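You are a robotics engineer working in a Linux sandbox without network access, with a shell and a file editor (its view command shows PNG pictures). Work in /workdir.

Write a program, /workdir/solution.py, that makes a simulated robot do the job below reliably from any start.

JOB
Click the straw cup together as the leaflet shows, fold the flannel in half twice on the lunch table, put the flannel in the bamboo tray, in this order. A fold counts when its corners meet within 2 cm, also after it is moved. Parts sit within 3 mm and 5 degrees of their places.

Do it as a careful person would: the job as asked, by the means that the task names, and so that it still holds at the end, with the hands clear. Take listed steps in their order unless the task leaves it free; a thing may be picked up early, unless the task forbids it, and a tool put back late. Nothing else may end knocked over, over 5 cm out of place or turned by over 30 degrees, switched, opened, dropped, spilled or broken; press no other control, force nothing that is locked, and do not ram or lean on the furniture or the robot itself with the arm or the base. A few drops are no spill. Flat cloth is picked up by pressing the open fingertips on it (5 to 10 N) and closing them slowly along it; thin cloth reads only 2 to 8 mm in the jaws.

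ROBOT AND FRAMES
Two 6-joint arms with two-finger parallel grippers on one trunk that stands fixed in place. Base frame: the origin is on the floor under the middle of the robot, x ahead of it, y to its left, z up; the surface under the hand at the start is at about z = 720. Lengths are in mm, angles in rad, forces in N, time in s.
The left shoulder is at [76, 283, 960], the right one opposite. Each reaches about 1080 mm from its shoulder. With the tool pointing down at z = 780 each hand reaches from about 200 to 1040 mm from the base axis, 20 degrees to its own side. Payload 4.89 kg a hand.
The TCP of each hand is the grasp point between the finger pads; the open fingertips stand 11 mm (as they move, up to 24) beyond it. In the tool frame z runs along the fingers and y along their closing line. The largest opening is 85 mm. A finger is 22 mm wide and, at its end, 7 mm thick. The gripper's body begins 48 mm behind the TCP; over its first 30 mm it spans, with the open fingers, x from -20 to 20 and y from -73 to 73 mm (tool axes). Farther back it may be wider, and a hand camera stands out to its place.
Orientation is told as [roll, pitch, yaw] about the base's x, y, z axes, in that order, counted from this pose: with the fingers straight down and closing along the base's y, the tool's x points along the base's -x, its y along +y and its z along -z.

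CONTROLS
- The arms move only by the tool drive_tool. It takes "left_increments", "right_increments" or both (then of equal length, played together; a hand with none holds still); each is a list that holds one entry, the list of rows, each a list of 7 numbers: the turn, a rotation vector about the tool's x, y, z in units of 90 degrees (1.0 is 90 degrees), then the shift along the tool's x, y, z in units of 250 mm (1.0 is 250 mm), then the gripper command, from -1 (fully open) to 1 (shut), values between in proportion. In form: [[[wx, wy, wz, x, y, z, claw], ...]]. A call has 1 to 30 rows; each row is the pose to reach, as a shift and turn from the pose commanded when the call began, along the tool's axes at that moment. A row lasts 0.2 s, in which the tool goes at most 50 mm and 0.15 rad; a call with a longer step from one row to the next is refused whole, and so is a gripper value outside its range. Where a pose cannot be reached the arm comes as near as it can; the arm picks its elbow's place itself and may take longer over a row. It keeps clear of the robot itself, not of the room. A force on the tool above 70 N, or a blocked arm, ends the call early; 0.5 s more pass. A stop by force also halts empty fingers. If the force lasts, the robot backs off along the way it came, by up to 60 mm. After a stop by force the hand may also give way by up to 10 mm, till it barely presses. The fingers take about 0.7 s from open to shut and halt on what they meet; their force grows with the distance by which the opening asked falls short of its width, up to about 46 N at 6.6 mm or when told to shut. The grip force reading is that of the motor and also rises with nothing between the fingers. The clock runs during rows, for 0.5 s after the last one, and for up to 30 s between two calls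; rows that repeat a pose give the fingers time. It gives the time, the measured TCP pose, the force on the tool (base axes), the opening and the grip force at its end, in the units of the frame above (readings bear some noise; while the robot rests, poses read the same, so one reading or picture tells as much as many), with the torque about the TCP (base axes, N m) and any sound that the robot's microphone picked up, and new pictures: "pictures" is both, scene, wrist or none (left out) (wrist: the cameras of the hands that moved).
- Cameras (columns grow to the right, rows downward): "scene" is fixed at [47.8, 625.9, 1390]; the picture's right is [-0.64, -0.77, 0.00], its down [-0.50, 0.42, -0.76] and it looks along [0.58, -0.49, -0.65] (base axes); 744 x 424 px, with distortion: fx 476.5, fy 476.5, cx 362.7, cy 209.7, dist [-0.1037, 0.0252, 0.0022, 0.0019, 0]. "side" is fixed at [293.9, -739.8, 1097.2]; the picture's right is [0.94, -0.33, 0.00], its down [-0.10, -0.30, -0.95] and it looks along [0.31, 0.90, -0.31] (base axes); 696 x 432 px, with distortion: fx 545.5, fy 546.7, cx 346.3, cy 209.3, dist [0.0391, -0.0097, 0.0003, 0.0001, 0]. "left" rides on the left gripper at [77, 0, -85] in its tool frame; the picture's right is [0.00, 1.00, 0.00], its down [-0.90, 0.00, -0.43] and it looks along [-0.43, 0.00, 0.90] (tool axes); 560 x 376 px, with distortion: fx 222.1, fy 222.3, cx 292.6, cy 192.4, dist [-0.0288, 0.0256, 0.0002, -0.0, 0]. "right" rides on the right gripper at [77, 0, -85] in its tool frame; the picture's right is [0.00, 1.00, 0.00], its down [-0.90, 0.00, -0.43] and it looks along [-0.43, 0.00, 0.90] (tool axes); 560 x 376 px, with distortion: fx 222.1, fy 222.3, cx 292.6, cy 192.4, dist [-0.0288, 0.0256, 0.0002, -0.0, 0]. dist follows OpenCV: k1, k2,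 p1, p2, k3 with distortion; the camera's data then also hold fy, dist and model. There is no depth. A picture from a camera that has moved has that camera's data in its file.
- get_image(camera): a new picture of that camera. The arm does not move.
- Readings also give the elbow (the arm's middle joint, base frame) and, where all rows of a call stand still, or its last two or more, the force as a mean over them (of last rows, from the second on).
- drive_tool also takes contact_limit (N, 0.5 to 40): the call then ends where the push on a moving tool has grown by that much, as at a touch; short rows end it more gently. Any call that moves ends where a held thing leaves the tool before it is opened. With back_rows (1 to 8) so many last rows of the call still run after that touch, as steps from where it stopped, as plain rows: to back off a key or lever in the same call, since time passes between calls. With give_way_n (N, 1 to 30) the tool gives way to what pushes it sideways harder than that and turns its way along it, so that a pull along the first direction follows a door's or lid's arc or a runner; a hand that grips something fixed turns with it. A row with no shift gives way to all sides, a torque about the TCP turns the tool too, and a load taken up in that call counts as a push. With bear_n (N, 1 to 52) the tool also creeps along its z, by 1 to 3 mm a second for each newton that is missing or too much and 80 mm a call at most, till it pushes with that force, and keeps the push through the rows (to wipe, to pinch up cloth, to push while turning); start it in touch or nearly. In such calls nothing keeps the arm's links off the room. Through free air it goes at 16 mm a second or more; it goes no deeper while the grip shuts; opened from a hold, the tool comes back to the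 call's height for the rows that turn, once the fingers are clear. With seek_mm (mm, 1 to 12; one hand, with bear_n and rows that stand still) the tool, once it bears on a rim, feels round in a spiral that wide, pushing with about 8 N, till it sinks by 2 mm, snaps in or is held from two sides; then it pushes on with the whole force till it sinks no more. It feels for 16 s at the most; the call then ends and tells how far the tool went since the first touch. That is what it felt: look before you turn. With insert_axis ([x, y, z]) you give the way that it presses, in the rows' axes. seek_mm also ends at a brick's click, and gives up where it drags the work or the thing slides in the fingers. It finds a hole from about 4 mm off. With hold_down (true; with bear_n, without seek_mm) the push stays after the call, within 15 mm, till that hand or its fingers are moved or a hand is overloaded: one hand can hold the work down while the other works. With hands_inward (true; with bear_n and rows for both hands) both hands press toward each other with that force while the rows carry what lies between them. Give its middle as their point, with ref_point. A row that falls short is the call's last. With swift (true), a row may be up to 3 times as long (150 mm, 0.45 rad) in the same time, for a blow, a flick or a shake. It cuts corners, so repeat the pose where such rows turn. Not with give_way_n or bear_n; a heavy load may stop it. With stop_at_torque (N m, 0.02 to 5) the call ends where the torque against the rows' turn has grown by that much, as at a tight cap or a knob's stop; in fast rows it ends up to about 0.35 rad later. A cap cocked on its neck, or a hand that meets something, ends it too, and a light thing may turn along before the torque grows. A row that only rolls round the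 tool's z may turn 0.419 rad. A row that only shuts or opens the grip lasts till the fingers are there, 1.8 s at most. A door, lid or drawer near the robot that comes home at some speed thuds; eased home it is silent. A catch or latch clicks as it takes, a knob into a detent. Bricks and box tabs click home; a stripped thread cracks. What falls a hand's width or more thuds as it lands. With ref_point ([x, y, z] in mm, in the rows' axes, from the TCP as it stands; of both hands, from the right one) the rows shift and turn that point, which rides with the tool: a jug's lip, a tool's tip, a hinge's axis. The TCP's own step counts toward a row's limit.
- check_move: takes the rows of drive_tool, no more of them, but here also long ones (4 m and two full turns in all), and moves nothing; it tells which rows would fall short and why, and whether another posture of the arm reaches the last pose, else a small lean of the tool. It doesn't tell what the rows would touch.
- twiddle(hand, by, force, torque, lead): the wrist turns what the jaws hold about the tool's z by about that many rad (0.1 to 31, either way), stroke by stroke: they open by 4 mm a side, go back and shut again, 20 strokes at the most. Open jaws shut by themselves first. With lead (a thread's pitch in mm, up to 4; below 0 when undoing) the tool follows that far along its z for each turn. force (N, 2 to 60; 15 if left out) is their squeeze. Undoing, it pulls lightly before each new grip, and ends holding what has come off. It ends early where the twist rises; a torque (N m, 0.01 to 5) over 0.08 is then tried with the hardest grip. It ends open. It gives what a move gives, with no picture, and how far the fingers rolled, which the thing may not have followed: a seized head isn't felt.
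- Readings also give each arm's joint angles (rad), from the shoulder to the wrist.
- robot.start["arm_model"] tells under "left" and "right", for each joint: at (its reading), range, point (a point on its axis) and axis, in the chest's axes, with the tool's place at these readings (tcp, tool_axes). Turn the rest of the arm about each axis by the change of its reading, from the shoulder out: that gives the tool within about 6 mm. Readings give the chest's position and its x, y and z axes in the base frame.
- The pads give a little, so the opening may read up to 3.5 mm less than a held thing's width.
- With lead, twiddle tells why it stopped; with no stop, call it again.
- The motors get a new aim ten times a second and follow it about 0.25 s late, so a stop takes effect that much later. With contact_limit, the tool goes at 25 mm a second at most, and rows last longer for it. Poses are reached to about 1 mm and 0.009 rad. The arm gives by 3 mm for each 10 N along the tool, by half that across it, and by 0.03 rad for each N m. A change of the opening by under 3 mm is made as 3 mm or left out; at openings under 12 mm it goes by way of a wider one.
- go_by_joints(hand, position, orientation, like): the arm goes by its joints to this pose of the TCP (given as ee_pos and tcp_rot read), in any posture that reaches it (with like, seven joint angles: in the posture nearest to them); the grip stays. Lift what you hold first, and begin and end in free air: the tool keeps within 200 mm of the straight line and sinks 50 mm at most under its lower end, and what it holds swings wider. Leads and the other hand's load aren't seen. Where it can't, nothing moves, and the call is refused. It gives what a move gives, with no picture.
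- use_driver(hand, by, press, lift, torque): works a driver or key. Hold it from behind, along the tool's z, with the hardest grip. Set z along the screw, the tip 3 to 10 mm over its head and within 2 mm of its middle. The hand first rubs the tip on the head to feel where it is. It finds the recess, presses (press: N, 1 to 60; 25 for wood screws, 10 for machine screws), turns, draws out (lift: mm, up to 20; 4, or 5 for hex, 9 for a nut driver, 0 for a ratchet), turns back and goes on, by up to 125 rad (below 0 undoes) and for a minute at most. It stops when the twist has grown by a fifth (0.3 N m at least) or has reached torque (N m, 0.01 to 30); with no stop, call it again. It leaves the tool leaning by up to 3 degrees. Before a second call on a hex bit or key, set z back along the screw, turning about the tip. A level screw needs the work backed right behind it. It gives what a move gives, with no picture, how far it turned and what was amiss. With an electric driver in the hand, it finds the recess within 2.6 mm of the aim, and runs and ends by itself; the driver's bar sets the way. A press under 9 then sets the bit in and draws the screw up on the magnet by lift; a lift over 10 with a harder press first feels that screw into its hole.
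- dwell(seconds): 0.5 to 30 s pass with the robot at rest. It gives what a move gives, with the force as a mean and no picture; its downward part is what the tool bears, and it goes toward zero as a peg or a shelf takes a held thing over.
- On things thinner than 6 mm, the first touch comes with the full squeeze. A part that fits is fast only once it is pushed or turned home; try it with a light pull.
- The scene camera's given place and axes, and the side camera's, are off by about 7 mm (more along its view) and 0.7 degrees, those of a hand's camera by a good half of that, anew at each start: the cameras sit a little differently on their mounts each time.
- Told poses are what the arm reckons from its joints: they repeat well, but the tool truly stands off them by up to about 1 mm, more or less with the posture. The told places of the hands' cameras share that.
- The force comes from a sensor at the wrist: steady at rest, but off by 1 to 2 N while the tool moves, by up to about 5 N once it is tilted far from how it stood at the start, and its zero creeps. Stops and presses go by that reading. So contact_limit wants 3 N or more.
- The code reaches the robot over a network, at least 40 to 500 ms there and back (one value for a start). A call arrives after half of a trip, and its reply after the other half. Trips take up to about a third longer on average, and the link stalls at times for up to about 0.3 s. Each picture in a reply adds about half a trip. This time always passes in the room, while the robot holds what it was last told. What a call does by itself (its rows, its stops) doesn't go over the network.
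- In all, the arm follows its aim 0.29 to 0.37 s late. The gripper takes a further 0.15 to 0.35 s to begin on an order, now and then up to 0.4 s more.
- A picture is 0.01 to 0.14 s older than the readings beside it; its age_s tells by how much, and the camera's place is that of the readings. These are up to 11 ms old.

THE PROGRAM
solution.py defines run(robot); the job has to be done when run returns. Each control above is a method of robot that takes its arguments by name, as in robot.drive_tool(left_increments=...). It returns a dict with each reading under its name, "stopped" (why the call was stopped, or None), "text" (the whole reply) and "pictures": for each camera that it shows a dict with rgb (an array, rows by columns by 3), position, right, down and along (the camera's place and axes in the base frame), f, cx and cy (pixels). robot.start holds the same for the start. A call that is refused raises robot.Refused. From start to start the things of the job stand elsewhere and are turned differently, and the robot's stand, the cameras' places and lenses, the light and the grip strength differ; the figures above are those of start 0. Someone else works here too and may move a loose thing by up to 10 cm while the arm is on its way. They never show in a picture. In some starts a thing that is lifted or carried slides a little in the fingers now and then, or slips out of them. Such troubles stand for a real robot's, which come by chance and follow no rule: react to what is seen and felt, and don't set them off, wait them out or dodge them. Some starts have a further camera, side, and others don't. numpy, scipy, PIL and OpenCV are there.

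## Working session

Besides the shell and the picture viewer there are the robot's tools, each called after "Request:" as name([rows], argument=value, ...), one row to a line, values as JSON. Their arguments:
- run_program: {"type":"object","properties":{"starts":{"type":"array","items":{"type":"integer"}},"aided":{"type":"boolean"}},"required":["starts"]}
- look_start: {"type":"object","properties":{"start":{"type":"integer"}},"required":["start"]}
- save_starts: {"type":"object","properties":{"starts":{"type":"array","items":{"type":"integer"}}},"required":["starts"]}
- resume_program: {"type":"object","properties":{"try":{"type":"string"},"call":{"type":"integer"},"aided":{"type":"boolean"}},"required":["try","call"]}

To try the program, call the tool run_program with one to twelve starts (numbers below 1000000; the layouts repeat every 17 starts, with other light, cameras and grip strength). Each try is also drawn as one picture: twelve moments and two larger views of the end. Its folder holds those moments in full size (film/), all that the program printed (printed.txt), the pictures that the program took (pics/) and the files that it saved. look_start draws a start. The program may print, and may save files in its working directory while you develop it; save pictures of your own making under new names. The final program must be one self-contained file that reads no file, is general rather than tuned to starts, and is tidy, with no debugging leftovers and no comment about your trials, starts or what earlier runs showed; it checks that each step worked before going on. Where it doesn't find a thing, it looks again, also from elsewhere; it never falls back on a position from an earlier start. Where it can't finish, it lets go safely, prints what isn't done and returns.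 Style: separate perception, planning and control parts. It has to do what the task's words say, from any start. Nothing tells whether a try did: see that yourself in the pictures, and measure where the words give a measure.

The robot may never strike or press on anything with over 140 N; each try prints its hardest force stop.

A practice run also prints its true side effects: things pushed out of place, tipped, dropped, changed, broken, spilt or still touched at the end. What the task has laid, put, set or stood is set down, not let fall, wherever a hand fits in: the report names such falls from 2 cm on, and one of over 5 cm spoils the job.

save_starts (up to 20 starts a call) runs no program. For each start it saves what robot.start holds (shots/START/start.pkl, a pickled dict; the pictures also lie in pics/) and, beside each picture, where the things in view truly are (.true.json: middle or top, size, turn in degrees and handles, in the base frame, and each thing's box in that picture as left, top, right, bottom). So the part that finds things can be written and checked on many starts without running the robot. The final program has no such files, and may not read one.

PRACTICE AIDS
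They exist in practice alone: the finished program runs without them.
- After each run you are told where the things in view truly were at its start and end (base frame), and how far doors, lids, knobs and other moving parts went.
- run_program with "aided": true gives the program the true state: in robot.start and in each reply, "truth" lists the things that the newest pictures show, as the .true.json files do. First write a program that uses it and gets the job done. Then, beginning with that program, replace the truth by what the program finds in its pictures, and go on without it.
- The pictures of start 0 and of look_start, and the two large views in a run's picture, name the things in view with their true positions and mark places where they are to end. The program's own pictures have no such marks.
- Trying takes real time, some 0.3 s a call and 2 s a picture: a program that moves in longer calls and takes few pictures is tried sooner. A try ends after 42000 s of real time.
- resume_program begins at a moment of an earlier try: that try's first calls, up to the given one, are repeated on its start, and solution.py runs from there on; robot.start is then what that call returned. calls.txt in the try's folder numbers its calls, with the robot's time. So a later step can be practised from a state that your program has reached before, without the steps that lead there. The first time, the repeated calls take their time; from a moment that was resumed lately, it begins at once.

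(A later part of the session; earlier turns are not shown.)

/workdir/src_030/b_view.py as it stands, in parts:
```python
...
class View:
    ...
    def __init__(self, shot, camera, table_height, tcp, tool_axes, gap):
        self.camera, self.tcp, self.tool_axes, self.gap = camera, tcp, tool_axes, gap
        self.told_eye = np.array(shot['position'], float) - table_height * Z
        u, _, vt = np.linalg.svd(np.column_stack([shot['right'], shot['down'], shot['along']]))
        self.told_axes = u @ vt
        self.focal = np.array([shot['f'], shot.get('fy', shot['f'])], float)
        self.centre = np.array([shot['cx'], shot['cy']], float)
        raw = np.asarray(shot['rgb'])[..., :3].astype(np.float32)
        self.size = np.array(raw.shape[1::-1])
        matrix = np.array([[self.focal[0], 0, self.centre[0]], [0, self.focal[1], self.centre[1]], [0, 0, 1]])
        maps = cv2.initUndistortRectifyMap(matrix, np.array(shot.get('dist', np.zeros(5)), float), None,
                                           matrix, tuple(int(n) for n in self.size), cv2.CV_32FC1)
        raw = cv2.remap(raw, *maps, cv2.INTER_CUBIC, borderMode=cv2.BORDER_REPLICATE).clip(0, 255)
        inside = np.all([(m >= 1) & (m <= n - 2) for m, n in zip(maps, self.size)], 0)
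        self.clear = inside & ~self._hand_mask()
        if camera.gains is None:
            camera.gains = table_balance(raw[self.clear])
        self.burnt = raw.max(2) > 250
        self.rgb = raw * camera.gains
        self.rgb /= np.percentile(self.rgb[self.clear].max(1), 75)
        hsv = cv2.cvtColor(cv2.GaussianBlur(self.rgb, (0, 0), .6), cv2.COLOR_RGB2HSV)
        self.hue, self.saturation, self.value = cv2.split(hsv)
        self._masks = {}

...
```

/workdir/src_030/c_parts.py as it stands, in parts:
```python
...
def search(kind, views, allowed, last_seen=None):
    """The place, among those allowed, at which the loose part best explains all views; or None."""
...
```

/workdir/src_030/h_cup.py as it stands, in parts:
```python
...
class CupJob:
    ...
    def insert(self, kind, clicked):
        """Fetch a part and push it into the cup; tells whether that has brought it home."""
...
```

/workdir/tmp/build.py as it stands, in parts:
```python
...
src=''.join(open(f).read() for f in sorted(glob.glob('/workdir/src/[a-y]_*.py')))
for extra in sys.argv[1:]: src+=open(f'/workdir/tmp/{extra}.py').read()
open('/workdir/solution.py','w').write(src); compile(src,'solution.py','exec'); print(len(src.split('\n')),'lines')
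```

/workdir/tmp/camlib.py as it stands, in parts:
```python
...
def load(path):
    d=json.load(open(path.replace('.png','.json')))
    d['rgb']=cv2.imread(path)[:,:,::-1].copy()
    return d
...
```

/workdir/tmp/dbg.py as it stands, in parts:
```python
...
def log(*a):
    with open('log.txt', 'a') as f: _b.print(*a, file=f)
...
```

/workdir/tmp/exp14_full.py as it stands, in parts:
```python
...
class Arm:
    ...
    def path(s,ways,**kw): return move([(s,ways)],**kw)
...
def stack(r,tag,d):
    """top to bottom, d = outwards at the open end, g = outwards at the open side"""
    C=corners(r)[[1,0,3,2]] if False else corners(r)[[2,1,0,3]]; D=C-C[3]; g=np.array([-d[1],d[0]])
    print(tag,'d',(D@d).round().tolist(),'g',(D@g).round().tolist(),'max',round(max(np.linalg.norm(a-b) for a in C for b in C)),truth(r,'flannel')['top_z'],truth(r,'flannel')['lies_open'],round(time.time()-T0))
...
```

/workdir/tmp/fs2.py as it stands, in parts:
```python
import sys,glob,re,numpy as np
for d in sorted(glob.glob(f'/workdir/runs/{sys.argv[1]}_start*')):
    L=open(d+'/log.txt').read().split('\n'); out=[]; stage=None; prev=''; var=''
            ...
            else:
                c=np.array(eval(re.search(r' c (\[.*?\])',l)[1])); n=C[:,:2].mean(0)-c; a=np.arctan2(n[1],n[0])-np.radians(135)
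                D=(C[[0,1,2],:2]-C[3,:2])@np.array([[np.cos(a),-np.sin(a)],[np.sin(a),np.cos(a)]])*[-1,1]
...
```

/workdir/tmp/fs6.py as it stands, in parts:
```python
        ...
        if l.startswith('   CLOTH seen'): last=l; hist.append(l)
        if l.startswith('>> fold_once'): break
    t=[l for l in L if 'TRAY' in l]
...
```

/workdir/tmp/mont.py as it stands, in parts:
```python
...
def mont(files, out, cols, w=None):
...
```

Request:
run_program(starts=[187,188,189,190,192,193,194,198,199,200,201,202], aided=true)

```text
start 187: the program ran to its end; ended at 310 s after 101 calls; force stops 0; side effects: none; picture: runs/031_start187/film.png
truly, at the start (base frame, mm): two-handled cup holder middle [649.0, -45.0, 756.0], turned -11.0 degrees; white cup liner middle [646.0, -169.0, 773.0], turned -93.0 degrees; purple name band middle [639.0, -264.0, 735.0], turned -93.0 degrees; blue straw middle [644.0, -342.0, 790.0], turned -93.0 degrees; yellow cup lid middle [556.0, -168.0, 742.0], turned -93.0 degrees; pink mouthpiece middle [548.0, -252.0, 743.0], turned -93.0 degrees; green straw cover middle [549.0, -322.0, 762.0], turned -93.0 degrees; flannel middle [595.0, 195.0, 738.0], its own corners [[499.0, 207.0, 723.0], [582.0, 133.0, 723.0], [771.0, 226.0, 723.0], [561.0, 301.0, 725.0]], 38% lying open; lunch table top [750.0, 100.0, 720.0], turned 180.0 degrees; cloth tray top [519.0, 421.0, 725.0], turned -70.0 degrees; bamboo tray middle [519.0, 421.0, 729.0], turned -70.0 degrees; cup parts board middle [598.0, -245.0, 742.0], turned -93.0 degrees
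truly, at the end (base frame, mm): two-handled cup holder middle [447.0, -424.0, 756.0], turned -90.0 degrees; white cup liner middle [646.0, -169.0, 773.0], turned -93.0 degrees; purple name band middle [639.0, -264.0, 735.0], turned -93.0 degrees; blue straw middle [644.0, -342.0, 790.0], turned -93.0 degrees; yellow cup lid middle [556.0, -168.0, 742.0], turned -93.0 degrees; pink mouthpiece middle [548.0, -252.0, 743.0], turned -93.0 degrees; green straw cover middle [549.0, -322.0, 762.0], turned -93.0 degrees; flannel middle [517.0, 422.0, 738.0], its own corners [[548.0, 481.0, 728.0], [545.0, 514.0, 744.0], [560.0, 511.0, 728.0], [548.0, 510.0, 728.0]], 28% lying open; lunch table top [750.0, 100.0, 720.0], turned 180.0 degrees; cloth tray top [519.0, 421.0, 725.0], turned -70.0 degrees; bamboo tray middle [519.0, 421.0, 729.0], turned -70.0 degrees; cup parts board middle [598.0, -245.0, 742.0], turned -93.0 degrees; straw cup leaflet middle [914.0, 163.0, 853.0], turned -75.0 degrees

start 188: the program ran to its end; ended at 363 s after 141 calls; force stops 0; side effects: none; picture: runs/031_start188/film.png
truly, at the start (base frame, mm): two-handled cup holder middle [673.0, -20.0, 756.0], turned 111.0 degrees; white cup liner middle [690.0, -167.0, 773.0], turned -90.0 degrees; purple name band middle [687.0, -263.0, 735.0], turned -90.0 degrees; blue straw middle [695.0, -340.0, 790.0], turned -90.0 degrees; yellow cup lid middle [600.0, -170.0, 742.0], turned -90.0 degrees; pink mouthpiece middle [595.0, -255.0, 743.0], turned -90.0 degrees; green straw cover middle [600.0, -325.0, 762.0], turned -90.0 degrees; flannel middle [645.0, 195.0, 738.0], its own corners [[549.0, 207.0, 723.0], [632.0, 133.0, 723.0], [821.0, 226.0, 723.0],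 [611.0, 301.0, 725.0]], 38% lying open; lunch table top [800.0, 100.0, 720.0], turned 180.0 degrees; cloth tray top [665.0, 436.0, 725.0], turned -86.0 degrees; bamboo tray middle [665.0, 436.0, 729.0], turned -86.0 degrees; cup parts board middle [645.0, -245.0, 742.0], turned -90.0 degrees
truly, at the end (base frame, mm): two-handled cup holder middle [498.0, -416.0, 756.0], turned 90.0 degrees; white cup liner middle [690.0, -167.0, 773.0], turned -90.0 degrees; purple name band middle [687.0, -263.0, 735.0], turned -90.0 degrees; blue straw middle [695.0, -340.0, 790.0], turned -90.0 degrees; yellow cup lid middle [600.0, -170.0, 742.0], turned -90.0 degrees; pink mouthpiece middle [595.0, -255.0, 743.0], turned -90.0 degrees; green straw cover middle [600.0, -325.0, 762.0], turned -90.0 degrees; flannel middle [637.0, 421.0, 737.0], its own corners [[540.0, 477.0, 738.0], [684.0, 496.0, 744.0], [718.0, 511.0, 728.0], [694.0, 516.0, 728.0]], 37% lying open; lunch table top [800.0, 100.0, 720.0], turned 180.0 degrees; cloth tray top [662.0, 432.0, 725.0], turned -85.0 degrees; bamboo tray middle [662.0, 432.0, 729.0], turned -85.0 degrees; cup parts board middle [645.0, -245.0, 742.0], turned -90.0 degrees
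Not done: put the flannel in the tray (the outer finger does not get down to the table).

start 189: the program ran to its end; ended at 420 s after 131 calls; force stops 0; side effects: face cloth is still touched; picture: runs/031_start189/film.png
truly, at the start (base frame, mm): two-handled cup holder middle [623.0, -55.0, 756.0], turned -2.0 degrees; white cup liner middle [590.0, -217.0, 773.0], turned -90.0 degrees; purple name band middle [587.0, -313.0, 735.0], turned -90.0 degrees; blue straw middle [595.0, -390.0, 790.0], turned -90.0 degrees; yellow cup lid middle [500.0, -220.0, 742.0], turned -90.0 degrees; pink mouthpiece middle [495.0, -305.0, 743.0], turned -90.0 degrees; green straw cover middle [500.0, -375.0, 762.0], turned -90.0 degrees; flannel middle [545.0, 143.0, 740.0], its own corners [[450.0, 157.0, 723.0], [532.0, 83.0, 723.0], [719.0, 176.0, 723.0], [507.0, 241.0, 757.0]], 35% lying open; lunch table top [700.0, 50.0, 720.0], turned 180.0 degrees; cloth tray top [563.0, 322.0, 725.0], turned -93.0 degrees; cup parts board middle [545.0, -295.0, 742.0], turned -90.0 degrees; bamboo tray middle [563.0, 322.0, 729.0], turned -93.0 degrees; straw cup leaflet middle [868.0, 147.0, 853.0], turned -104.0 degrees
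truly, at the end (base frame, mm): two-handled cup holder middle [397.0, -464.0, 756.0], turned -90.0 degrees; white cup liner middle [597.0, -233.0, 773.0], turned -96.0 degrees; purple name band middle [587.0, -313.0, 735.0], turned -90.0 degrees; blue straw middle [595.0, -390.0, 790.0], turned -90.0 degrees; yellow cup lid middle [500.0, -220.0, 742.0], turned -90.0 degrees; pink mouthpiece middle [495.0, -305.0, 743.0], turned -90.0 degrees; green straw cover middle [500.0, -375.0, 762.0], turned -90.0 degrees; flannel middle [480.0, -7.0, 728.0], its own corners [[541.0, 121.0, 739.0], [525.0, -123.0, 752.0], [534.0, -113.0, 749.0], [557.0, 140.0, 723.0]], 50% lying open; lunch table top [700.0, 50.0, 720.0], turned 180.0 degrees; cloth tray top [563.0, 322.0, 725.0], turned -93.0 degrees; cup parts board middle [545.0, -295.0, 742.0], turned -90.0 degrees; bamboo tray middle [563.0, 322.0, 729.0], turned -93.0 degrees; straw cup leaflet middle [868.0, 147.0, 853.0], turned -104.0 degrees

start 190: the program ran to its end; ended at 422 s after 139 calls; force stops 0; side effects: face cloth is still touched; picture: runs/031_start190/film.png
truly, at the start (base frame, mm): two-handled cup holder middle [764.0, -62.0, 756.0], turned -139.0 degrees; white cup liner middle [761.0, -222.0, 773.0], turned -95.0 degrees; purple name band middle [750.0, -317.0, 735.0], turned -95.0 degrees; blue straw middle [752.0, -395.0, 790.0], turned -95.0 degrees; yellow cup lid middle [671.0, -218.0, 742.0], turned -95.0 degrees; pink mouthpiece middle [659.0, -302.0, 743.0], turned -95.0 degrees; green straw cover middle [658.0, -372.0, 762.0], turned -95.0 degrees; flannel middle [695.0, 145.0, 738.0], its own corners [[599.0, 157.0, 723.0], [682.0, 83.0, 723.0],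 [871.0, 176.0, 723.0], [661.0, 251.0, 725.0]], 38% lying open; lunch table top [850.0, 50.0, 720.0], turned 180.0 degrees; cloth tray top [612.0, 354.0, 725.0], turned -65.0 degrees; bamboo tray middle [612.0, 354.0, 729.0], turned -65.0 degrees; cup parts board middle [710.0, -296.0, 742.0], turned -95.0 degrees
truly, at the end (base frame, mm): two-handled cup holder middle [547.0, -475.0, 756.0], turned -90.0 degrees; white cup liner middle [747.0, -169.0, 773.0], turned -97.0 degrees; purple name band middle [733.0, -263.0, 735.0], turned -97.0 degrees; blue straw middle [730.0, -332.0, 790.0], turned -98.0 degrees; yellow cup lid middle [656.0, -159.0, 742.0], turned -97.0 degrees; pink mouthpiece middle [642.0, -240.0, 743.0], turned -97.0 degrees; green straw cover middle [640.0, -311.0, 762.0], turned -96.0 degrees; flannel middle [651.0, 38.0, 729.0], its own corners [[741.0, 75.0, 747.0], [520.0, 23.0, 757.0], [667.0, -106.0, 736.0], [801.0, 116.0, 732.0]], 60% lying open; lunch table top [850.0, 50.0, 720.0], turned 180.0 degrees; cloth tray top [612.0, 354.0, 725.0], turned -65.0 degrees; cup parts board middle [692.0, -233.0, 742.0], turned -97.0 degrees; bamboo tray middle [612.0, 354.0, 729.0], turned -65.0 degrees; straw cup leaflet middle [1021.0, 23.0, 853.0], turned -73.0 degrees

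start 192: the program ran to its end; ended at 295 s after 100 calls; force stops 0; side effects: none; picture: runs/031_start192/film.png
truly, at the start (base frame, mm): two-handled cup holder middle [703.0, -32.0, 756.0], turned 85.0 degrees; white cup liner middle [746.0, -168.0, 773.0], turned -94.0 degrees; purple name band middle [736.0, -263.0, 735.0], turned -94.0 degrees; blue straw middle [739.0, -341.0, 790.0], turned -94.0 degrees; yellow cup lid middle [656.0, -165.0, 742.0], turned -94.0 degrees; pink mouthpiece middle [645.0, -249.0, 743.0], turned -94.0 degrees; green straw cover middle [645.0, -319.0, 762.0], turned -94.0 degrees; flannel middle [696.0, 194.0, 739.0], its own corners [[600.0, 207.0, 723.0], [682.0, 133.0, 723.0], [871.0, 224.0, 723.0], [663.0, 288.0, 757.0]], 36% lying open; lunch table top [850.0, 100.0, 720.0], turned 180.0 degrees; cloth tray top [705.0, 381.0, 725.0], turned -86.0 degrees; cup parts board middle [696.0, -243.0, 742.0], turned -94.0 degrees; bamboo tray middle [705.0, 381.0, 729.0], turned -86.0 degrees
truly, at the end (base frame, mm): two-handled cup holder middle [547.0, -427.0, 756.0], turned 90.0 degrees; white cup liner middle [746.0, -168.0, 773.0], turned -94.0 degrees; purple name band middle [736.0, -263.0, 735.0], turned -94.0 degrees; blue straw middle [739.0, -341.0, 790.0], turned -94.0 degrees; yellow cup lid middle [656.0, -165.0, 742.0], turned -94.0 degrees; pink mouthpiece middle [645.0, -249.0, 743.0], turned -94.0 degrees; green straw cover middle [645.0, -319.0, 762.0], turned -94.0 degrees; flannel middle [701.0, 378.0, 738.0], its own corners [[745.0, 463.0, 728.0], [738.0, 436.0, 748.0], [769.0, 450.0, 734.0], [736.0, 472.0, 740.0]], 28% lying open; lunch table top [850.0, 100.0, 720.0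], turned 180.0 degrees; cloth tray top [705.0, 381.0, 725.0], turned -86.0 degrees; bamboo tray middle [705.0, 381.0, 729.0], turned -86.0 degrees; cup parts board middle [696.0, -243.0, 742.0], turned -94.0 degrees; straw cup leaflet middle [1005.0, 68.0, 853.0], turned -102.0 degrees

start 193: the program ran to its end; ended at 308 s after 101 calls; force stops 0; side effects: none; picture: runs/031_start193/film.png
truly, at the start (base frame, mm): two-handled cup holder middle [713.0, -18.0, 756.0], turned 83.0 degrees; white cup liner middle [745.0, -168.0, 773.0], turned -84.0 degrees; purple name band middle [751.0, -263.0, 735.0], turned -84.0 degrees; blue straw middle [767.0, -339.0, 790.0], turned -84.0 degrees; yellow cup lid middle [656.0, -179.0, 742.0], turned -84.0 degrees; pink mouthpiece middle [577.0, -191.0, 728.0], turned -60.0 degrees; green straw cover middle [671.0, -334.0, 762.0], turned -84.0 degrees; flannel middle [695.0, 195.0, 738.0], its own corners [[599.0, 207.0, 723.0], [682.0, 133.0, 723.0], [871.0, 226.0, 723.0], [665.0, 300.0, 724.0]], 37% lying open; lunch table top [850.0, 100.0, 720.0], turned 180.0 degrees; cloth tray top [651.0, 406.0, 725.0], turned -83.0 degrees; cup parts board middle [708.0, -250.0, 742.0], turned -84.0 degrees; bamboo tray middle [651.0, 406.0, 729.0], turned -83.0 degrees
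truly, at the end (base frame, mm): two-handled cup holder middle [547.0, -434.0, 756.0], turned 90.0 degrees; white cup liner middle [745.0, -168.0, 773.0], turned -84.0 degrees; purple name band middle [751.0, -263.0, 735.0], turned -84.0 degrees; blue straw middle [767.0, -339.0, 790.0], turned -84.0 degrees; yellow cup lid middle [656.0, -179.0, 742.0], turned -84.0 degrees; pink mouthpiece middle [577.0, -191.0, 728.0], turned -60.0 degrees; green straw cover middle [671.0, -334.0, 762.0], turned -84.0 degrees; flannel middle [655.0, 399.0, 737.0], its own corners [[701.0, 459.0, 728.0], [696.0, 468.0, 750.0], [711.0, 493.0, 731.0], [701.0, 490.0, 728.0]], 30% lying open; lunch table top [850.0, 100.0, 720.0], turned 180.0 degrees; cloth tray top [651.0, 406.0, 725.0], turned -83.0 degrees; bamboo tray middle [651.0, 406.0, 729.0], turned -83.0 degrees; cup parts board middle [708.0, -250.0, 742.0], turned -84.0 degrees; straw cup leaflet middle [1029.0, 120.0, 853.0], turned -104.0 degrees

start 194: the program ran to its end; ended at 421 s after 131 calls; force stops 0; side effects: none; picture: runs/031_start194/film.png
truly, at the start (base frame, mm): two-handled cup holder middle [690.0, -163.0, 756.0], turned 174.0 degrees; white cup liner middle [690.0, -317.0, 773.0], turned -90.0 degrees; purple name band middle [731.0, -418.0, 734.0], turned -90.0 degrees; blue straw middle [695.0, -490.0, 790.0], turned -90.0 degrees; yellow cup lid middle [600.0, -320.0, 742.0], turned -90.0 degrees; pink mouthpiece middle [755.0, -325.0, 728.0], turned -67.0 degrees; green straw cover middle [600.0, -475.0, 762.0], turned -90.0 degrees; flannel middle [646.0, 39.0, 741.0], its own corners [[523.0, 43.0, 729.0], [632.0, -13.0, 723.0], [795.0, 11.0, 724.0], [627.0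, 156.0, 728.0]], 34% lying open; lunch table top [800.0, -50.0, 720.0], turned -180.0 degrees; cloth tray top [647.0, 211.0, 725.0], turned -78.0 degrees; bamboo tray middle [647.0, 211.0, 729.0], turned -78.0 degrees; cup parts board middle [645.0, -395.0, 742.0], turned -90.0 degrees
truly, at the end (base frame, mm): two-handled cup holder middle [496.0, -569.0, 756.0], turned 90.0 degrees; white cup liner middle [695.0, -333.0, 773.0], turned -90.0 degrees; purple name band middle [732.0, -418.0, 734.0], turned -90.0 degrees; blue straw middle [695.0, -490.0, 790.0], turned -90.0 degrees; yellow cup lid middle [600.0, -320.0, 742.0], turned -90.0 degrees; pink mouthpiece middle [755.0, -325.0, 728.0], turned -67.0 degrees; green straw cover middle [600.0, -475.0, 762.0], turned -90.0 degrees; flannel middle [580.0, -2.0, 732.0], its own corners [[515.0, 69.0, 729.0], [524.0, 78.0, 730.0], [515.0, 59.0, 743.0], [514.0, 69.0, 723.0]], 27% lying open; lunch table top [800.0, -50.0, 720.0], turned -180.0 degrees; cloth tray top [647.0, 211.0, 725.0], turned -78.0 degrees; bamboo tray middle [647.0, 211.0, 729.0], turned -78.0 degrees; straw cup leaflet middle [975.0, -120.0, 853.0], turned -103.0 degrees

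start 198: the program ran to its end; ended at 421 s after 140 calls; force stops 0; side effects: face cloth is still touched; picture: runs/031_start198/film.png
truly, at the start (base frame, mm): two-handled cup holder middle [714.0, -121.0, 756.0], turned 93.0 degrees; white cup liner middle [740.0, -267.0, 773.0], turned -90.0 degrees; purple name band middle [737.0, -363.0, 735.0], turned -90.0 degrees; blue straw middle [745.0, -440.0, 790.0], turned -90.0 degrees; yellow cup lid middle [650.0, -270.0, 742.0], turned -90.0 degrees; pink mouthpiece middle [645.0, -355.0, 743.0], turned -90.0 degrees; green straw cover middle [650.0, -425.0, 762.0], turned -90.0 degrees; flannel middle [695.0, 95.0, 738.0], its own corners [[599.0, 107.0, 723.0], [682.0, 33.0, 723.0], [871.0, 126.0, 723.0], [661.0, 201.0, 725.0]], 38% lying open; lunch table top [850.0, 0.0, 720.0], turned 180.0 degrees; cloth tray top [718.0, 350.0, 725.0], turned -112.0 degrees; cup parts board middle [695.0, -345.0, 742.0], turned -90.0 degrees; bamboo tray middle [718.0, 350.0, 729.0], turned -112.0 degrees
truly, at the end (base frame, mm): two-handled cup holder middle [547.0, -512.0, 756.0], turned 90.0 degrees; white cup liner middle [740.0, -267.0, 773.0], turned -90.0 degrees; purple name band middle [737.0, -363.0, 735.0], turned -90.0 degrees; blue straw middle [745.0, -440.0, 790.0], turned -90.0 degrees; yellow cup lid middle [650.0, -270.0, 742.0], turned -90.0 degrees; pink mouthpiece middle [645.0, -355.0, 743.0], turned -90.0 degrees; green straw cover middle [650.0, -425.0, 762.0], turned -90.0 degrees; flannel middle [628.0, -52.0, 728.0], its own corners [[672.0, 86.0, 731.0], [674.0, -191.0, 729.0], [711.0, -198.0, 723.0], [723.0, 75.0, 733.0]], 51% lying open; lunch table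 top [850.0, 0.0, 720.0], turned 180.0 degrees; cloth tray top [718.0, 350.0, 725.0], turned -112.0 degrees; cup parts board middle [695.0, -345.0, 742.0], turned -90.0 degrees; bamboo tray middle [718.0, 350.0, 729.0], turned -112.0 degrees; straw cup leaflet middle [1015.0, -1.0, 853.0], turned -80.0 degrees

start 199: the program ran to its end; ended at 317 s after 96 calls; force stops 0; side effects: none; picture: runs/031_start199/film.png
truly, at the start (base frame, mm): two-handled cup holder middle [682.0, 9.0, 756.0], turned -168.0 degrees; white cup liner middle [690.0, -117.0, 773.0], turned -90.0 degrees; purple name band middle [687.0, -213.0, 735.0], turned -90.0 degrees; blue straw middle [695.0, -290.0, 790.0], turned -90.0 degrees; yellow cup lid middle [600.0, -120.0, 742.0], turned -90.0 degrees; pink mouthpiece middle [595.0, -205.0, 743.0], turned -90.0 degrees; green straw cover middle [600.0, -275.0, 762.0], turned -90.0 degrees; flannel middle [645.0, 245.0, 740.0], its own corners [[550.0, 258.0, 723.0], [632.0, 183.0, 723.0], [820.0, 278.0, 723.0], [613.0, 352.0, 741.0]], 37% lying open; lunch table top [800.0, 150.0, 720.0], turned 180.0 degrees; cloth tray top [576.0, 444.0, 725.0], turned -111.0 degrees; cup parts board middle [645.0, -195.0, 742.0], turned -90.0 degrees; bamboo tray middle [576.0, 444.0, 729.0], turned -111.0 degrees
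truly, at the end (base frame, mm): two-handled cup holder middle [497.0, -371.0, 756.0], turned -90.0 degrees; white cup liner middle [690.0, -117.0, 773.0], turned -90.0 degrees; purple name band middle [687.0, -213.0, 735.0], turned -90.0 degrees; blue straw middle [695.0, -290.0, 790.0], turned -90.0 degrees; yellow cup lid middle [600.0, -120.0, 742.0], turned -90.0 degrees; pink mouthpiece middle [595.0, -205.0, 743.0], turned -90.0 degrees; green straw cover middle [600.0, -275.0, 762.0], turned -90.0 degrees; flannel middle [568.0, 441.0, 739.0], its own corners [[535.0, 528.0, 728.0], [526.0, 529.0, 739.0], [555.0, 528.0, 730.0], [536.0, 521.0, 738.0]], 27% lying open; lunch table top [800.0, 150.0, 720.0], turned 180.0 degrees; cloth tray top [576.0, 444.0, 725.0], turned -111.0 degrees; bamboo tray middle [576.0, 444.0, 729.0], turned -111.0 degrees; cup parts board middle [645.0, -195.0, 742.0], turned -90.0 degrees; straw cup leaflet middle [982.0, 232.0, 853.0], turned -81.0 degrees

start 200: the program ran to its end; ended at 269 s after 90 calls; force stops 0; side effects: none; picture: runs/031_start200/film.png
truly, at the start (base frame, mm): two-handled cup holder middle [603.0, -72.0, 756.0], turned 84.0 degrees; white cup liner middle [640.0, -217.0, 773.0], turned -90.0 degrees; purple name band middle [637.0, -313.0, 735.0], turned -90.0 degrees; blue straw middle [645.0, -390.0, 790.0], turned -90.0 degrees; yellow cup lid middle [550.0, -220.0, 742.0], turned -90.0 degrees; pink mouthpiece middle [545.0, -305.0, 743.0], turned -90.0 degrees; green straw cover middle [550.0, -375.0, 762.0], turned -90.0 degrees; flannel middle [595.0, 145.0, 738.0], its own corners [[499.0, 157.0, 723.0], [582.0, 83.0, 723.0], [771.0, 176.0, 723.0], [561.0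, 251.0, 725.0]], 38% lying open; lunch table top [750.0, 50.0, 720.0], turned 180.0 degrees; cloth tray top [535.0, 386.0, 725.0], turned -96.0 degrees; bamboo tray middle [535.0, 386.0, 729.0], turned -96.0 degrees; cup parts board middle [595.0, -295.0, 742.0], turned -90.0 degrees
truly, at the end (base frame, mm): two-handled cup holder middle [447.0, -470.0, 756.0], turned 90.0 degrees; white cup liner middle [640.0, -217.0, 773.0], turned -90.0 degrees; purple name band middle [637.0, -313.0, 735.0], turned -90.0 degrees; blue straw middle [645.0, -390.0, 790.0], turned -90.0 degrees; yellow cup lid middle [550.0, -220.0, 742.0], turned -90.0 degrees; pink mouthpiece middle [545.0, -305.0, 743.0], turned -90.0 degrees; green straw cover middle [550.0, -375.0, 762.0], turned -90.0 degrees; flannel middle [547.0, 389.0, 739.0], its own corners [[602.0, 474.0, 728.0], [600.0, 454.0, 751.0], [599.0, 458.0, 740.0], [600.0, 466.0, 734.0]], 26% lying open; lunch table top [750.0, 50.0, 720.0], turned 180.0 degrees; cloth tray top [535.0, 386.0, 725.0], turned -96.0 degrees; bamboo tray middle [535.0, 386.0, 729.0], turned -96.0 degrees; cup parts board middle [595.0, -295.0, 742.0], turned -90.0 degrees

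start 201: the program ran to its end; ended at 283 s after 91 calls; force stops 0; side effects: none; picture: runs/031_start201/film.png
truly, at the start (base frame, mm): two-handled cup holder middle [623.0, -137.0, 756.0], turned 17.0 degrees; white cup liner middle [640.0, -267.0, 773.0], turned -90.0 degrees; purple name band middle [637.0, -363.0, 735.0], turned -90.0 degrees; blue straw middle [645.0, -440.0, 790.0], turned -90.0 degrees; yellow cup lid middle [550.0, -270.0, 742.0], turned -90.0 degrees; pink mouthpiece middle [699.0, -269.0, 728.0], turned -23.0 degrees; green straw cover middle [550.0, -425.0, 762.0], turned -90.0 degrees; flannel middle [596.0, 94.0, 739.0], its own corners [[500.0, 107.0, 723.0], [582.0, 33.0, 723.0], [770.0, 128.0, 723.0], [566.0, 199.0, 724.0]], 36% lying open; lunch table top [750.0, 0.0, 720.0], turned 180.0 degrees; cloth tray top [584.0, 306.0, 725.0], turned -105.0 degrees; bamboo tray middle [584.0, 306.0, 729.0], turned -105.0 degrees; cup parts board middle [595.0, -345.0, 742.0], turned -90.0 degrees; straw cup leaflet middle [914.0, 86.0, 853.0], turned -83.0 degrees
truly, at the end (base frame, mm): two-handled cup holder middle [448.0, -517.0, 756.0], turned 90.0 degrees; white cup liner middle [640.0, -267.0, 773.0], turned -90.0 degrees; purple name band middle [637.0, -363.0, 735.0], turned -90.0 degrees; blue straw middle [645.0, -440.0, 790.0], turned -90.0 degrees; yellow cup lid middle [550.0, -270.0, 742.0], turned -90.0 degrees; pink mouthpiece middle [699.0, -269.0, 728.0], turned -23.0 degrees; green straw cover middle [550.0, -425.0, 762.0], turned -90.0 degrees; flannel middle [585.0, 306.0, 738.0], its own corners [[660.0, 360.0, 728.0], [656.0, 369.0, 735.0], [672.0, 342.0, 731.0], [655.0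, 366.0, 730.0]], 27% lying open; lunch table top [750.0, 0.0, 720.0], turned 180.0 degrees; cloth tray top [584.0, 306.0, 725.0], turned -105.0 degrees; bamboo tray middle [584.0, 306.0, 729.0], turned -105.0 degrees; cup parts board middle [595.0, -345.0, 742.0], turned -90.0 degrees; straw cup leaflet middle [914.0, 86.0, 853.0], turned -83.0 degrees

start 202: the program ran to its end; ended at 289 s after 91 calls; force stops 0; side effects: none; picture: runs/031_start202/film.png
truly, at the start (base frame, mm): two-handled cup holder middle [709.0, -54.0, 756.0], turned 176.0 degrees; white cup liner middle [690.0, -167.0, 773.0], turned -90.0 degrees; purple name band middle [687.0, -263.0, 735.0], turned -90.0 degrees; blue straw middle [695.0, -340.0, 790.0], turned -90.0 degrees; yellow cup lid middle [600.0, -170.0, 742.0], turned -90.0 degrees; pink mouthpiece middle [595.0, -255.0, 743.0], turned -90.0 degrees; green straw cover middle [600.0, -325.0, 762.0], turned -90.0 degrees; flannel middle [645.0, 195.0, 739.0], its own corners [[550.0, 207.0, 723.0], [632.0, 133.0, 723.0], [819.0, 223.0, 723.0], [607.0, 297.0, 740.0]], 36% lying open; lunch table top [800.0, 100.0, 720.0], turned 180.0 degrees; cloth tray top [599.0, 415.0, 725.0], turned -111.0 degrees; cup parts board middle [645.0, -245.0, 742.0], turned -90.0 degrees; bamboo tray middle [599.0, 415.0, 729.0], turned -111.0 degrees; straw cup leaflet middle [974.0, 219.0, 853.0], turned -77.0 degrees
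truly, at the end (base frame, mm): two-handled cup holder middle [498.0, -422.0, 756.0], turned 90.0 degrees; white cup liner middle [690.0, -167.0, 773.0], turned -90.0 degrees; purple name band middle [687.0, -263.0, 735.0], turned -90.0 degrees; blue straw middle [695.0, -340.0, 790.0], turned -90.0 degrees; yellow cup lid middle [600.0, -170.0, 742.0], turned -90.0 degrees; pink mouthpiece middle [595.0, -255.0, 743.0], turned -90.0 degrees; green straw cover middle [600.0, -325.0, 762.0], turned -90.0 degrees; flannel middle [598.0, 413.0, 738.0], its own corners [[561.0, 501.0, 728.0], [564.0, 499.0, 750.0], [576.0, 500.0, 739.0], [561.0, 501.0, 737.0]], 27% lying open; lunch table top [800.0, 100.0, 720.0], turned 180.0 degrees; cloth tray top [599.0, 415.0, 725.0], turned -111.0 degrees; bamboo tray middle [599.0, 415.0, 729.0], turned -111.0 degrees; cup parts board middle [645.0, -245.0, 742.0], turned -90.0 degrees; straw cup leaflet middle [974.0, 219.0, 853.0], turned -77.0 degrees
```

```bash
cd /workdir; python3 tmp/fs2.py 031; grep -A30 ">> gather_hem" runs/031_start187/log.txt | cut -c1-200
```

```text
031_start187 0SLACK:26,GATHERING_FORCE:3 
   spread: (0.38 y217 t55) (0.42 y64 t51) f5/0 g4.4 f3/-0 g6.0 (1.0 y53 t11 [295,298,293,296]r8) (1.0 y53 t11 [294,298,293,296]r8) 
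   fold_o: f4/-0 f5/0 g4.8 g14,17 s2,16 t26 [307,148,299,136]r9 f8/7 g16,17 s1,18 t38 [275,147,295,141]r25 
   fold_a: f7/1 g8.8 MAX 33 [[17,7],[22,24],[17,10]] z[3,3,3,24] t34 [163,151,152,144]r10 
   put_in: f14/1 g13.2 MAX 33 [[27,11],[23,23],[32,10]] z[8,8,8,24] t38 [149,159,149,160]r13
031_start188 1SLACK:26,GATHERING_FORCE:8 
   spread: (0.38 y217 t55) (0.41 y58 t50) f4/-1 g4.0 f3/-1 g5.9 (1.0 y47 t11 [293,293,294,296]r6) (1.0 y47 t11 [293,293,294,296]r6) 
   fold_o: f4/-0 f4/-1 g3.6 g30,41 s5,5 t15 [287,166,300,155]r6 f6/5 g31,39 s4,12 t34 [259,163,299,159]r52 
   fold_a: f7/-1 g7.9 MAX 39 [[33,3],[24,31],[3,-2]] z[3,3,8,26] t47 [175,159,151,151]r22 
   put_in: f14/-1 g10.8 MAX 181 [[-44,152],[-64,169],[-57,134]] z[19,8,8,26] t40 [176,227,149,182]r57 !!ome to lie in the tray MAX 181 [[-44,152],[-64,169],[-57,134]] z[19,8,8,26] t40 [181,232,149,181]r61 f17/4 f16/3 f20/4 !! get down to the table MAX 181 [[-44,153],[-59,171],[-57,135]] z[19,8,8,24] t39 [168,234,155,181]r61 f16/4 f15/4 f28/13 !! get down to the table !! get down to the table
031_start189 2SLACK:32,GATHERING_FORCE:3 
   spread: (0.35 y164 t54) (0.41 y21 t49) f4/-1 g3.6 f4/-1 g4.0 (1.0 y-3 t14 [288,293,294,295]r8) (1.0 y-3 t14 [288,293,294,295]r8) 
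   fold_o: f4/-0 f4/-1 g3.3 g-10,3 s-8,12 t27 [291,144,296,143]r6 f7/6 g-10,3 s-8,13 t41 [255,142,287,145]r70 g-10,3 s-8,13 t41 [258,146,291,148]r72 
   spread: (0.48 y13 t41) f7/-1 g6.9 f7/-0 g5.9 (0.52 y50 t23) 
   spread: (0.52 y50 t23) (0.51 y24 t21) (0.51 y-7 t22) f6/-1 g4.3 !!!! CAP
031_start190 3SLACK:32,GATHERING_FORCE:8 
   spread: (0.38 y167 t55) (0.38 y20 t52) f4/-0 g4.9 f4/-0 g6.1 (1.0 y63 t12 [296,296,291,293]r9) (1.0 y63 t12 [296,296,291,293]r9) 
   fold_o: SLIDE (1.0 y26 t10 [296,295,297,290]r9) f4/-1 f5/-0 g4.3 g-2,26 s-3,4 t21 [291,145,295,144]r5 f7/7 g-2,27 s-3,10 t29 [251,148,288,144]r14 g-2,27 s-3,10 t29 [255,151,290,149]r9 
   spread: (0.48 y34 t29) f7/-1 g4.1 f7/-1 g6.1 (0.61 y47 t31) 
   spread: (0.61 y47 t31) (0.64 y14 t37) (0.64 y12 t37) (0.64 y16 t36) f5/7 g4.1 f4/-1 !!!! CAP
031_start192 5SLACK:26,GATHERING_FORCE:5,GATHER_SHIFT:-20 
   spread: (0.36 y213 t55) (0.4 y70 t51) f5/0 g4.8 f4/-0 g4.8 (1.0 y54 t12 [291,292,293,296]r5) (1.0 y54 t12 [291,292,293,296]r5) 
   fold_o: f4/-0 f5/0 g3.5 g11,32 s-12,-5 t22 [302,150,289,142]r12 f8/6 g10,31 s-12,-2 t37 [269,150,289,145]r73 
   fold_a: f8/0 g8.0 MAX 40 [[10,-11],[-6,20],[-28,-14]] z[3,17,19,27] t48 [166,141,137,171]r14 
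   put_in: f13/-0 g12.5 MAX 40 [[11,-7],[-18,20],[-24,-13]] z[8,20,14,28] t46 [149,151,173,165]r24
031_start193 6SLACK:26,GATHERING_FORCE:5,GATHER_SHIFT:20 
   spread: (0.37 y216 t55) (0.38 y66 t56) f4/-0 g4.8 f4/-0 g5.6 (1.0 y83 t11 [291,295,295,299]r6) (1.0 y83 t11 [291,295,295,299]r6) 
   fold_o: f4/-0 f4/-0 g3.9 g30,26 s-2,9 t21 [296,145,297,158]r10 f7/6 g30,27 s-3,12 t32 [264,151,292,157]r50 
   fold_a: f7/-0 g8.4 MAX 32 [[31,0],[28,13],[3,-7]] z[3,3,6,30] t45 [154,157,151,155]r7 
   put_in: f14/-1 g12.0 MAX 35 [[30,7],[31,18],[10,-3]] z[8,8,11,30] t46 [163,162,165,170]r11
031_start194 7SLACK:26,GATHERING_FORCE:5 
   spread: (0.34 y49 t56) (0.36 y-106 t52) f10/0 g5.1 f3/-1 g5.5 (0.88 y-79 t24 [255,296,259,292]r13) 
   spread: (0.88 y-79 t24 [253,294,258,291]r12) f6/-0 g4.8 f4/-1 g4.0 (1.0 y-129 t12 [298,301,301,299]r9) (1.0 y-129 t12 [298,301,301,299]r9) 
   fold_o: SLIDE (1.0 y-88 t11 [305,293,299,300]r13) f5/-1 f5/0 g4.8 g-2,-3 s-1,13 t23 [301,148,303,143]r6 f7/7 g-3,-5 s-2,13 t31 [269,149,299,145]r13 
   fold_a: f7/-1 g8.7 MAX 21 [[-1,0],[-9,10],[-2,-10]] z[3,9,10,23] t37 [159,147,144,150]r9 
   put_in: !!!! CAP
031_start198 11SLACK:32,GATHERING_FORCE:5,GATHER_SHIFT:-20 
   spread: (0.38 y117 t55) (0.38 y-25 t58) f4/-1 g3.5 f3/-0 g6.1 (1.0 y-34 t13 [286,285,289,292]r7) (1.0 y-34 t13 [286,285,289,292]r7) 
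   fold_o: f4/-0 f4/-1 g5.1 g0,-3 s-6,8 t26 [276,149,293,120]r32 f8/7 g0,-2 s-7,8 t41 [242,152,284,119]r34 g0,-2 s-7,8 t41 [253,155,286,123]r30 
   spread: (0.46 y-15 t41) (0.49 y-17 t23) f7/-0 g7.7 f7/-1 g6.4 (0.51 y-60 t34) 
   spread: (0.51 y-60 t34) (0.51 y-52 t38) f7/-1 g6.7 f7/-0 !!!! CAP
031_start199 12SLACK:0,BOW:20,LOW:True 
   spread: (0.37 y268 t55) (0.41 y110 t51) f4/-0 g4.3 f4/-0 g4.0 (0.99 y84 t14 [295,296,293,298]r11) (0.99 y84 t14 [295,296,293,298]r11) 
   fold_o: SLIDE (1.0 y112 t14 [302,290,297,297]r10) f5/-0 f4/-0 g4.0 g-4,1 s-11,32 t26 [293,145,302,145]r5 
   fold_a: f7/-0 g7.8 MAX 19 [[1,-7],[-10,7],[4,-5]] z[3,14,9,29] t40 [149,148,157,143]r11 
   put_in: f14/-0 g12.1 MAX 29 [[-4,-6],[-18,9],[9,-3]] z[8,18,10,19] t43 [141,142,155,148]r10
031_start200 13SLACK:0,BOW:35,LOW:True 
   spread: (0.38 y167 t55) (0.41 y8 t51) f4/-0 g3.9 f3/-1 g5.5 (1.0 y18 t11 [289,297,295,294]r6) (1.0 y18 t11 [289,297,295,294]r6) 
   fold_o: f3/-1 f4/-1 g3.7 g-1,7 s-8,30 t31 [292,146,294,141]r8 
   fold_a: f6/-1 g6.9 MAX 13 [[-1,-8],[1,-13],[-10,-9]] z[3,8,14,31] t38 [140,148,142,138]r5 
   put_in: f13/-1 g12.0 MAX 20 [[-8,-3],[-15,-6],[-19,-5]] z[8,14,20,31] t44 [141,153,160,139]r24
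031_start201 14SLACK:0,BOW:35,LOW:False 
   spread: (0.36 y117 t55) (0.38 y-42 t52) f4/-0 g3.6 f4/-1 g5.5 (1.0 y-46 t13 [298,304,302,303]r9) (1.0 y-46 t13 [298,304,302,303]r9) 
   fold_o: f4/-0 f4/-0 g2.5 g5,2 s-12,32 t32 [297,146,301,153]r13 
   fold_a: f6/-1 g9.1 MAX 27 [[5,-11],[-2,15],[10,3]] z[3,5,7,17] t40 [160,165,148,152]r13 
   put_in: f13/-1 g11.6 MAX 31 [[5,-6],[-16,15],[8,-5]] z[8,10,11,15] t39 [160,148,148,156]r21
031_start202 15SLACK:0,BOW:20,LOW:True 
   spread: (0.36 y215 t55) (0.41 y62 t52) f4/-1 g4.8 f3/-1 g5.5 (1.0 y52 t12 [293,299,298,298]r7) (1.0 y52 t12 [293,299,298,298]r7) 
   fold_o: f4/-0 f4/-1 g3.6 g0,1 s-7,35 t32 [290,146,300,144]r6 
   fold_a: f7/-1 g7.6 MAX 14 [[4,-8],[-7,-9],[-10,-3]] z[3,8,16,29] t40 [138,147,147,153]r11 
   put_in: f14/-1 g11.6 MAX 15 [[0,0],[-14,5],[-4,-1]] z[8,17,19,30] t41 [153,151,148,157]r11
>> gather_hem
   196.9 r n7 [465.0, 44.5, 50.7] > [465.0, 44.7, 51.0] y3 l0 F[-0.3, 0.2, 1.0] g85.2/0.1  
>> feel_heights right .
   198.3 r n3 [465.0, 45.6, 28.4] > [464.5, 45.6, 28.6] y3 l5 F[-0.6, 0.1, 0.8] g85.2/0.1  
   200.0 r n12 [465.0, 45.6, -6.6] > [465.0, 46.1, 22.1] y2 l5 F[-1.1, -0.2, 3.0] g85.6/0.2 3.5 stopped in row 5 (right hand): the force on the tool changed by as much as  
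   201.3 r n2 [465.1, 43.6, 27.4] > [465.0, 43.5, 27.1] y3 l6 F[0.6, -0.3, -0.2] g85.2/0.0  
   202.7 r n12 [465.1, 43.6, -7.6] > [464.9, 43.2, 23.4] y3 l6 F[0.3, -0.4, 3.0] g85.2/0.2 3.5 stopped in row 4 (right hand): the force on the tool changed by as much as  
<< feel_heights  (7.71, 6.98)
   208.8 r n20 [464.4, 57.3, 25.4] > [464.9, 56.1, 27.1] y3 l1 F[0.0, -3.2, 6.1] g59.2/1.8  
   209.8 r n1 [464.4, 57.3, 25.4] > [464.9, 56.1, 27.1] y3 l1 F[0.1, -3.1, 6.0] g59.2/1.4 wrist  
   CLOTH gathered [[437.0, 196.0, 3.0], [446.0, -68.0, 3.0], [430.0, -50.0, 25.0], [421.0, 197.0, 3.0]] open 0.48 top 35.0 c [504.0, 67.0] max 266
   211.3 r n7 [464.4, 57.3, 75.4] > [464.5, 57.1, 50.6] y3 l1 F[0.1, -0.4, 0.3] g58.4/0.0 stopped in row 4 (right hand): the held thing left the tool; the commanded  
   213.0 r n4 [464.4, 57.3, 75.4] > [464.5, 57.0, 75.4] y3 l1 F[0.1, -0.7, -0.1] g58.4/0.1  
>> lies_neatly 1
>> observe right [512.0, 59.2, 0.0] 7 330
   215.6 r n9 [576.4, 59.2, 235.1] > [576.0, 58.3, 235.3] y-0 l8 F[-0.1, -0.3, -0.1] g85.2/0.0 wrist  
<< find_flannel . Patch(whole True area 0.479 c [505.0, 67.0] hd 1.3 sides [275.0, 147.0, 295.0, 141.0] rag 25 corners [[424.0, 207.0], [444.0, -67.0], [590.0, -82.0], [565.0, 212.0]])
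<< observe  Patch(whole True area 0.479 c [505.0, 67.0] hd 1.3 sides [275.0, 147.0, 295.0, 141.0] rag 25 corners [[424.0, 207.0], [444.0, -67.0], [590.0, -82.0], [565.0, 212.0]])
   CLOTH seen [[437.0, 196.0, 3.0], [445.0, -69.0, 3.0], [428.0, -51.0, 23.0], [421.0, 197.0, 3.0]] open 0.49 top 38.0 c [504.0, 67.0] max 267
<< lies_neatly  True
>> fold_again
   219.1 r n12 [517.0, -380.8, 260.0] > [516.3, -381.2, 259.3] y-0 l0 F[0.5, 0.5, 0.8] g85.2/0.2  
>> pinch . 11
   222.6 l n13 [492.2, -43.3, 55.4] > [491.0, -43.2, 56.9] y4 l0 F[0.3, -0.2, 0.0] g65.2/0.1  
>> feel_heights left .
   223.8 l n2 [492.2, -43.3, 39.4] > [490.8, -43.5, 40.8] y3 l0 F[0.4, -0.2, 0.2] g65.2/0.4  
   226.2 l n13 [492.2, -43.3, 4.4] > [491.9, -43.7, 24.7] y3 l0 F[0.5, -0.1, 2.2] g65.6/0.3 3.5 stopped in row 8 (left hand): the force on the tool changed by as much as w 
   227.4 l n2 [492.4, -46.4, 31.0] > [492.4, -46.4, 30.1] y4 l13 F[-0.1, -0.4, 0.7] g65.2/0.0  
   228.9 l n12 [492.4, -46.4, -4.0] > [492.0, -45.8, 26.9] y4 l13 F[0.5, -0.4, 1.3] g65.2/0.2 3.5 stopped in row 4 (left hand): the force on the tool changed by as much as w 
<< feel_heights  (7.27, 1.13)
   238.1 l n30 [491.0, -24.7, 25.5] > [491.6, -25.7, 28.2] y4 l7 F[-1.3, -1.2, 7.8] g19.6/3.2  
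```

```bash
cd /workdir; cat > tmp/packs.py <<'E'
import sys,glob,json,re,cv2,numpy as np
sys.path.insert(0,'/workdir/tmp'); from mont import mont
ims=[]
def top(f,c,half,z,px=1.3):
    j=json.load(open(f[:-4]+'.json')); im=cv2.imread(f)
    R=np.column_stack([j['right'],j['down'],j['along']]); p=np.array(j['position'])
    r=np.arange(half[0],-half[0],-1/px); q=np.arange(half[1],-half[1],-1/px)
    P=np.stack(np.broadcast_arrays(c[0]+r[:,None],c[1]+q[None,:],720.+z),-1)
    L=(P-p)@R; K=np.array([[j['f'],0,j['cx']],[0,j.get('fy',j['f']),j['cy']],[0,0,1]])
    uv=cv2.projectPoints(L.reshape(-1,3),np.zeros(3),np.zeros(3),K,np.array(j['dist'],float))[0].reshape(L.shape[0],L.shape[1],2).astype(np.float32)
    return cv2.remap(im,uv,None,cv2.INTER_CUBIC)
for d in sorted(glob.glob(f'/workdir/runs/{sys.argv[1]}_start*')):
    if len(sys.argv)>2 and d.split('start')[1] not in sys.argv[2:]: continue
    pics=sorted(glob.glob(d+'/pics/*_*.png')); L=open(d+'/log.txt').read()
    seq=[f for f in pics if re.search(r'_(left|right)',f) and '/000_' not in f]
    marks=[m for m in re.finditer(r'^   [\d.]+ [lr] n.* wrist .*$',L,re.M)]
    seq=seq[-len(marks):]; got=[]
    for f,m in zip(seq,marks):
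        nxt=L[m.end():m.end()+1500].split('\n')
        if m.start()<L.find('>> fold_once') or not nxt[1].startswith('<< find_flannel') or 'whole True' not in nxt[1]: continue
        a=float(re.search(r'area ([\d.]+)',nxt[1])[1]); c=eval(re.search(r' c (\[.*?\])',nxt[1])[1])
        if a<.7: got.append((f,c,a))
    if not got: continue
    parts=[top(f,c,(100,170 if a>.4 else 105),8 if a>.4 else 15) for f,c,a in got[:3]]
    im=np.clip((np.hstack(parts).astype(float)-60)*1.4,0,255).astype(np.uint8)
    cv2.putText(im,d[-3:],(5,20),0,.7,(255,0,0),2); ims.append(im)
W=max(i.shape[1] for i in ims); ims=[np.pad(i,((0,0),(0,W-i.shape[1]),(0,0))) for i in ims]
mont(ims,'/workdir/tmp/m.png',2)
E
python3 tmp/packs.py 031
```

```text
(no output)
```

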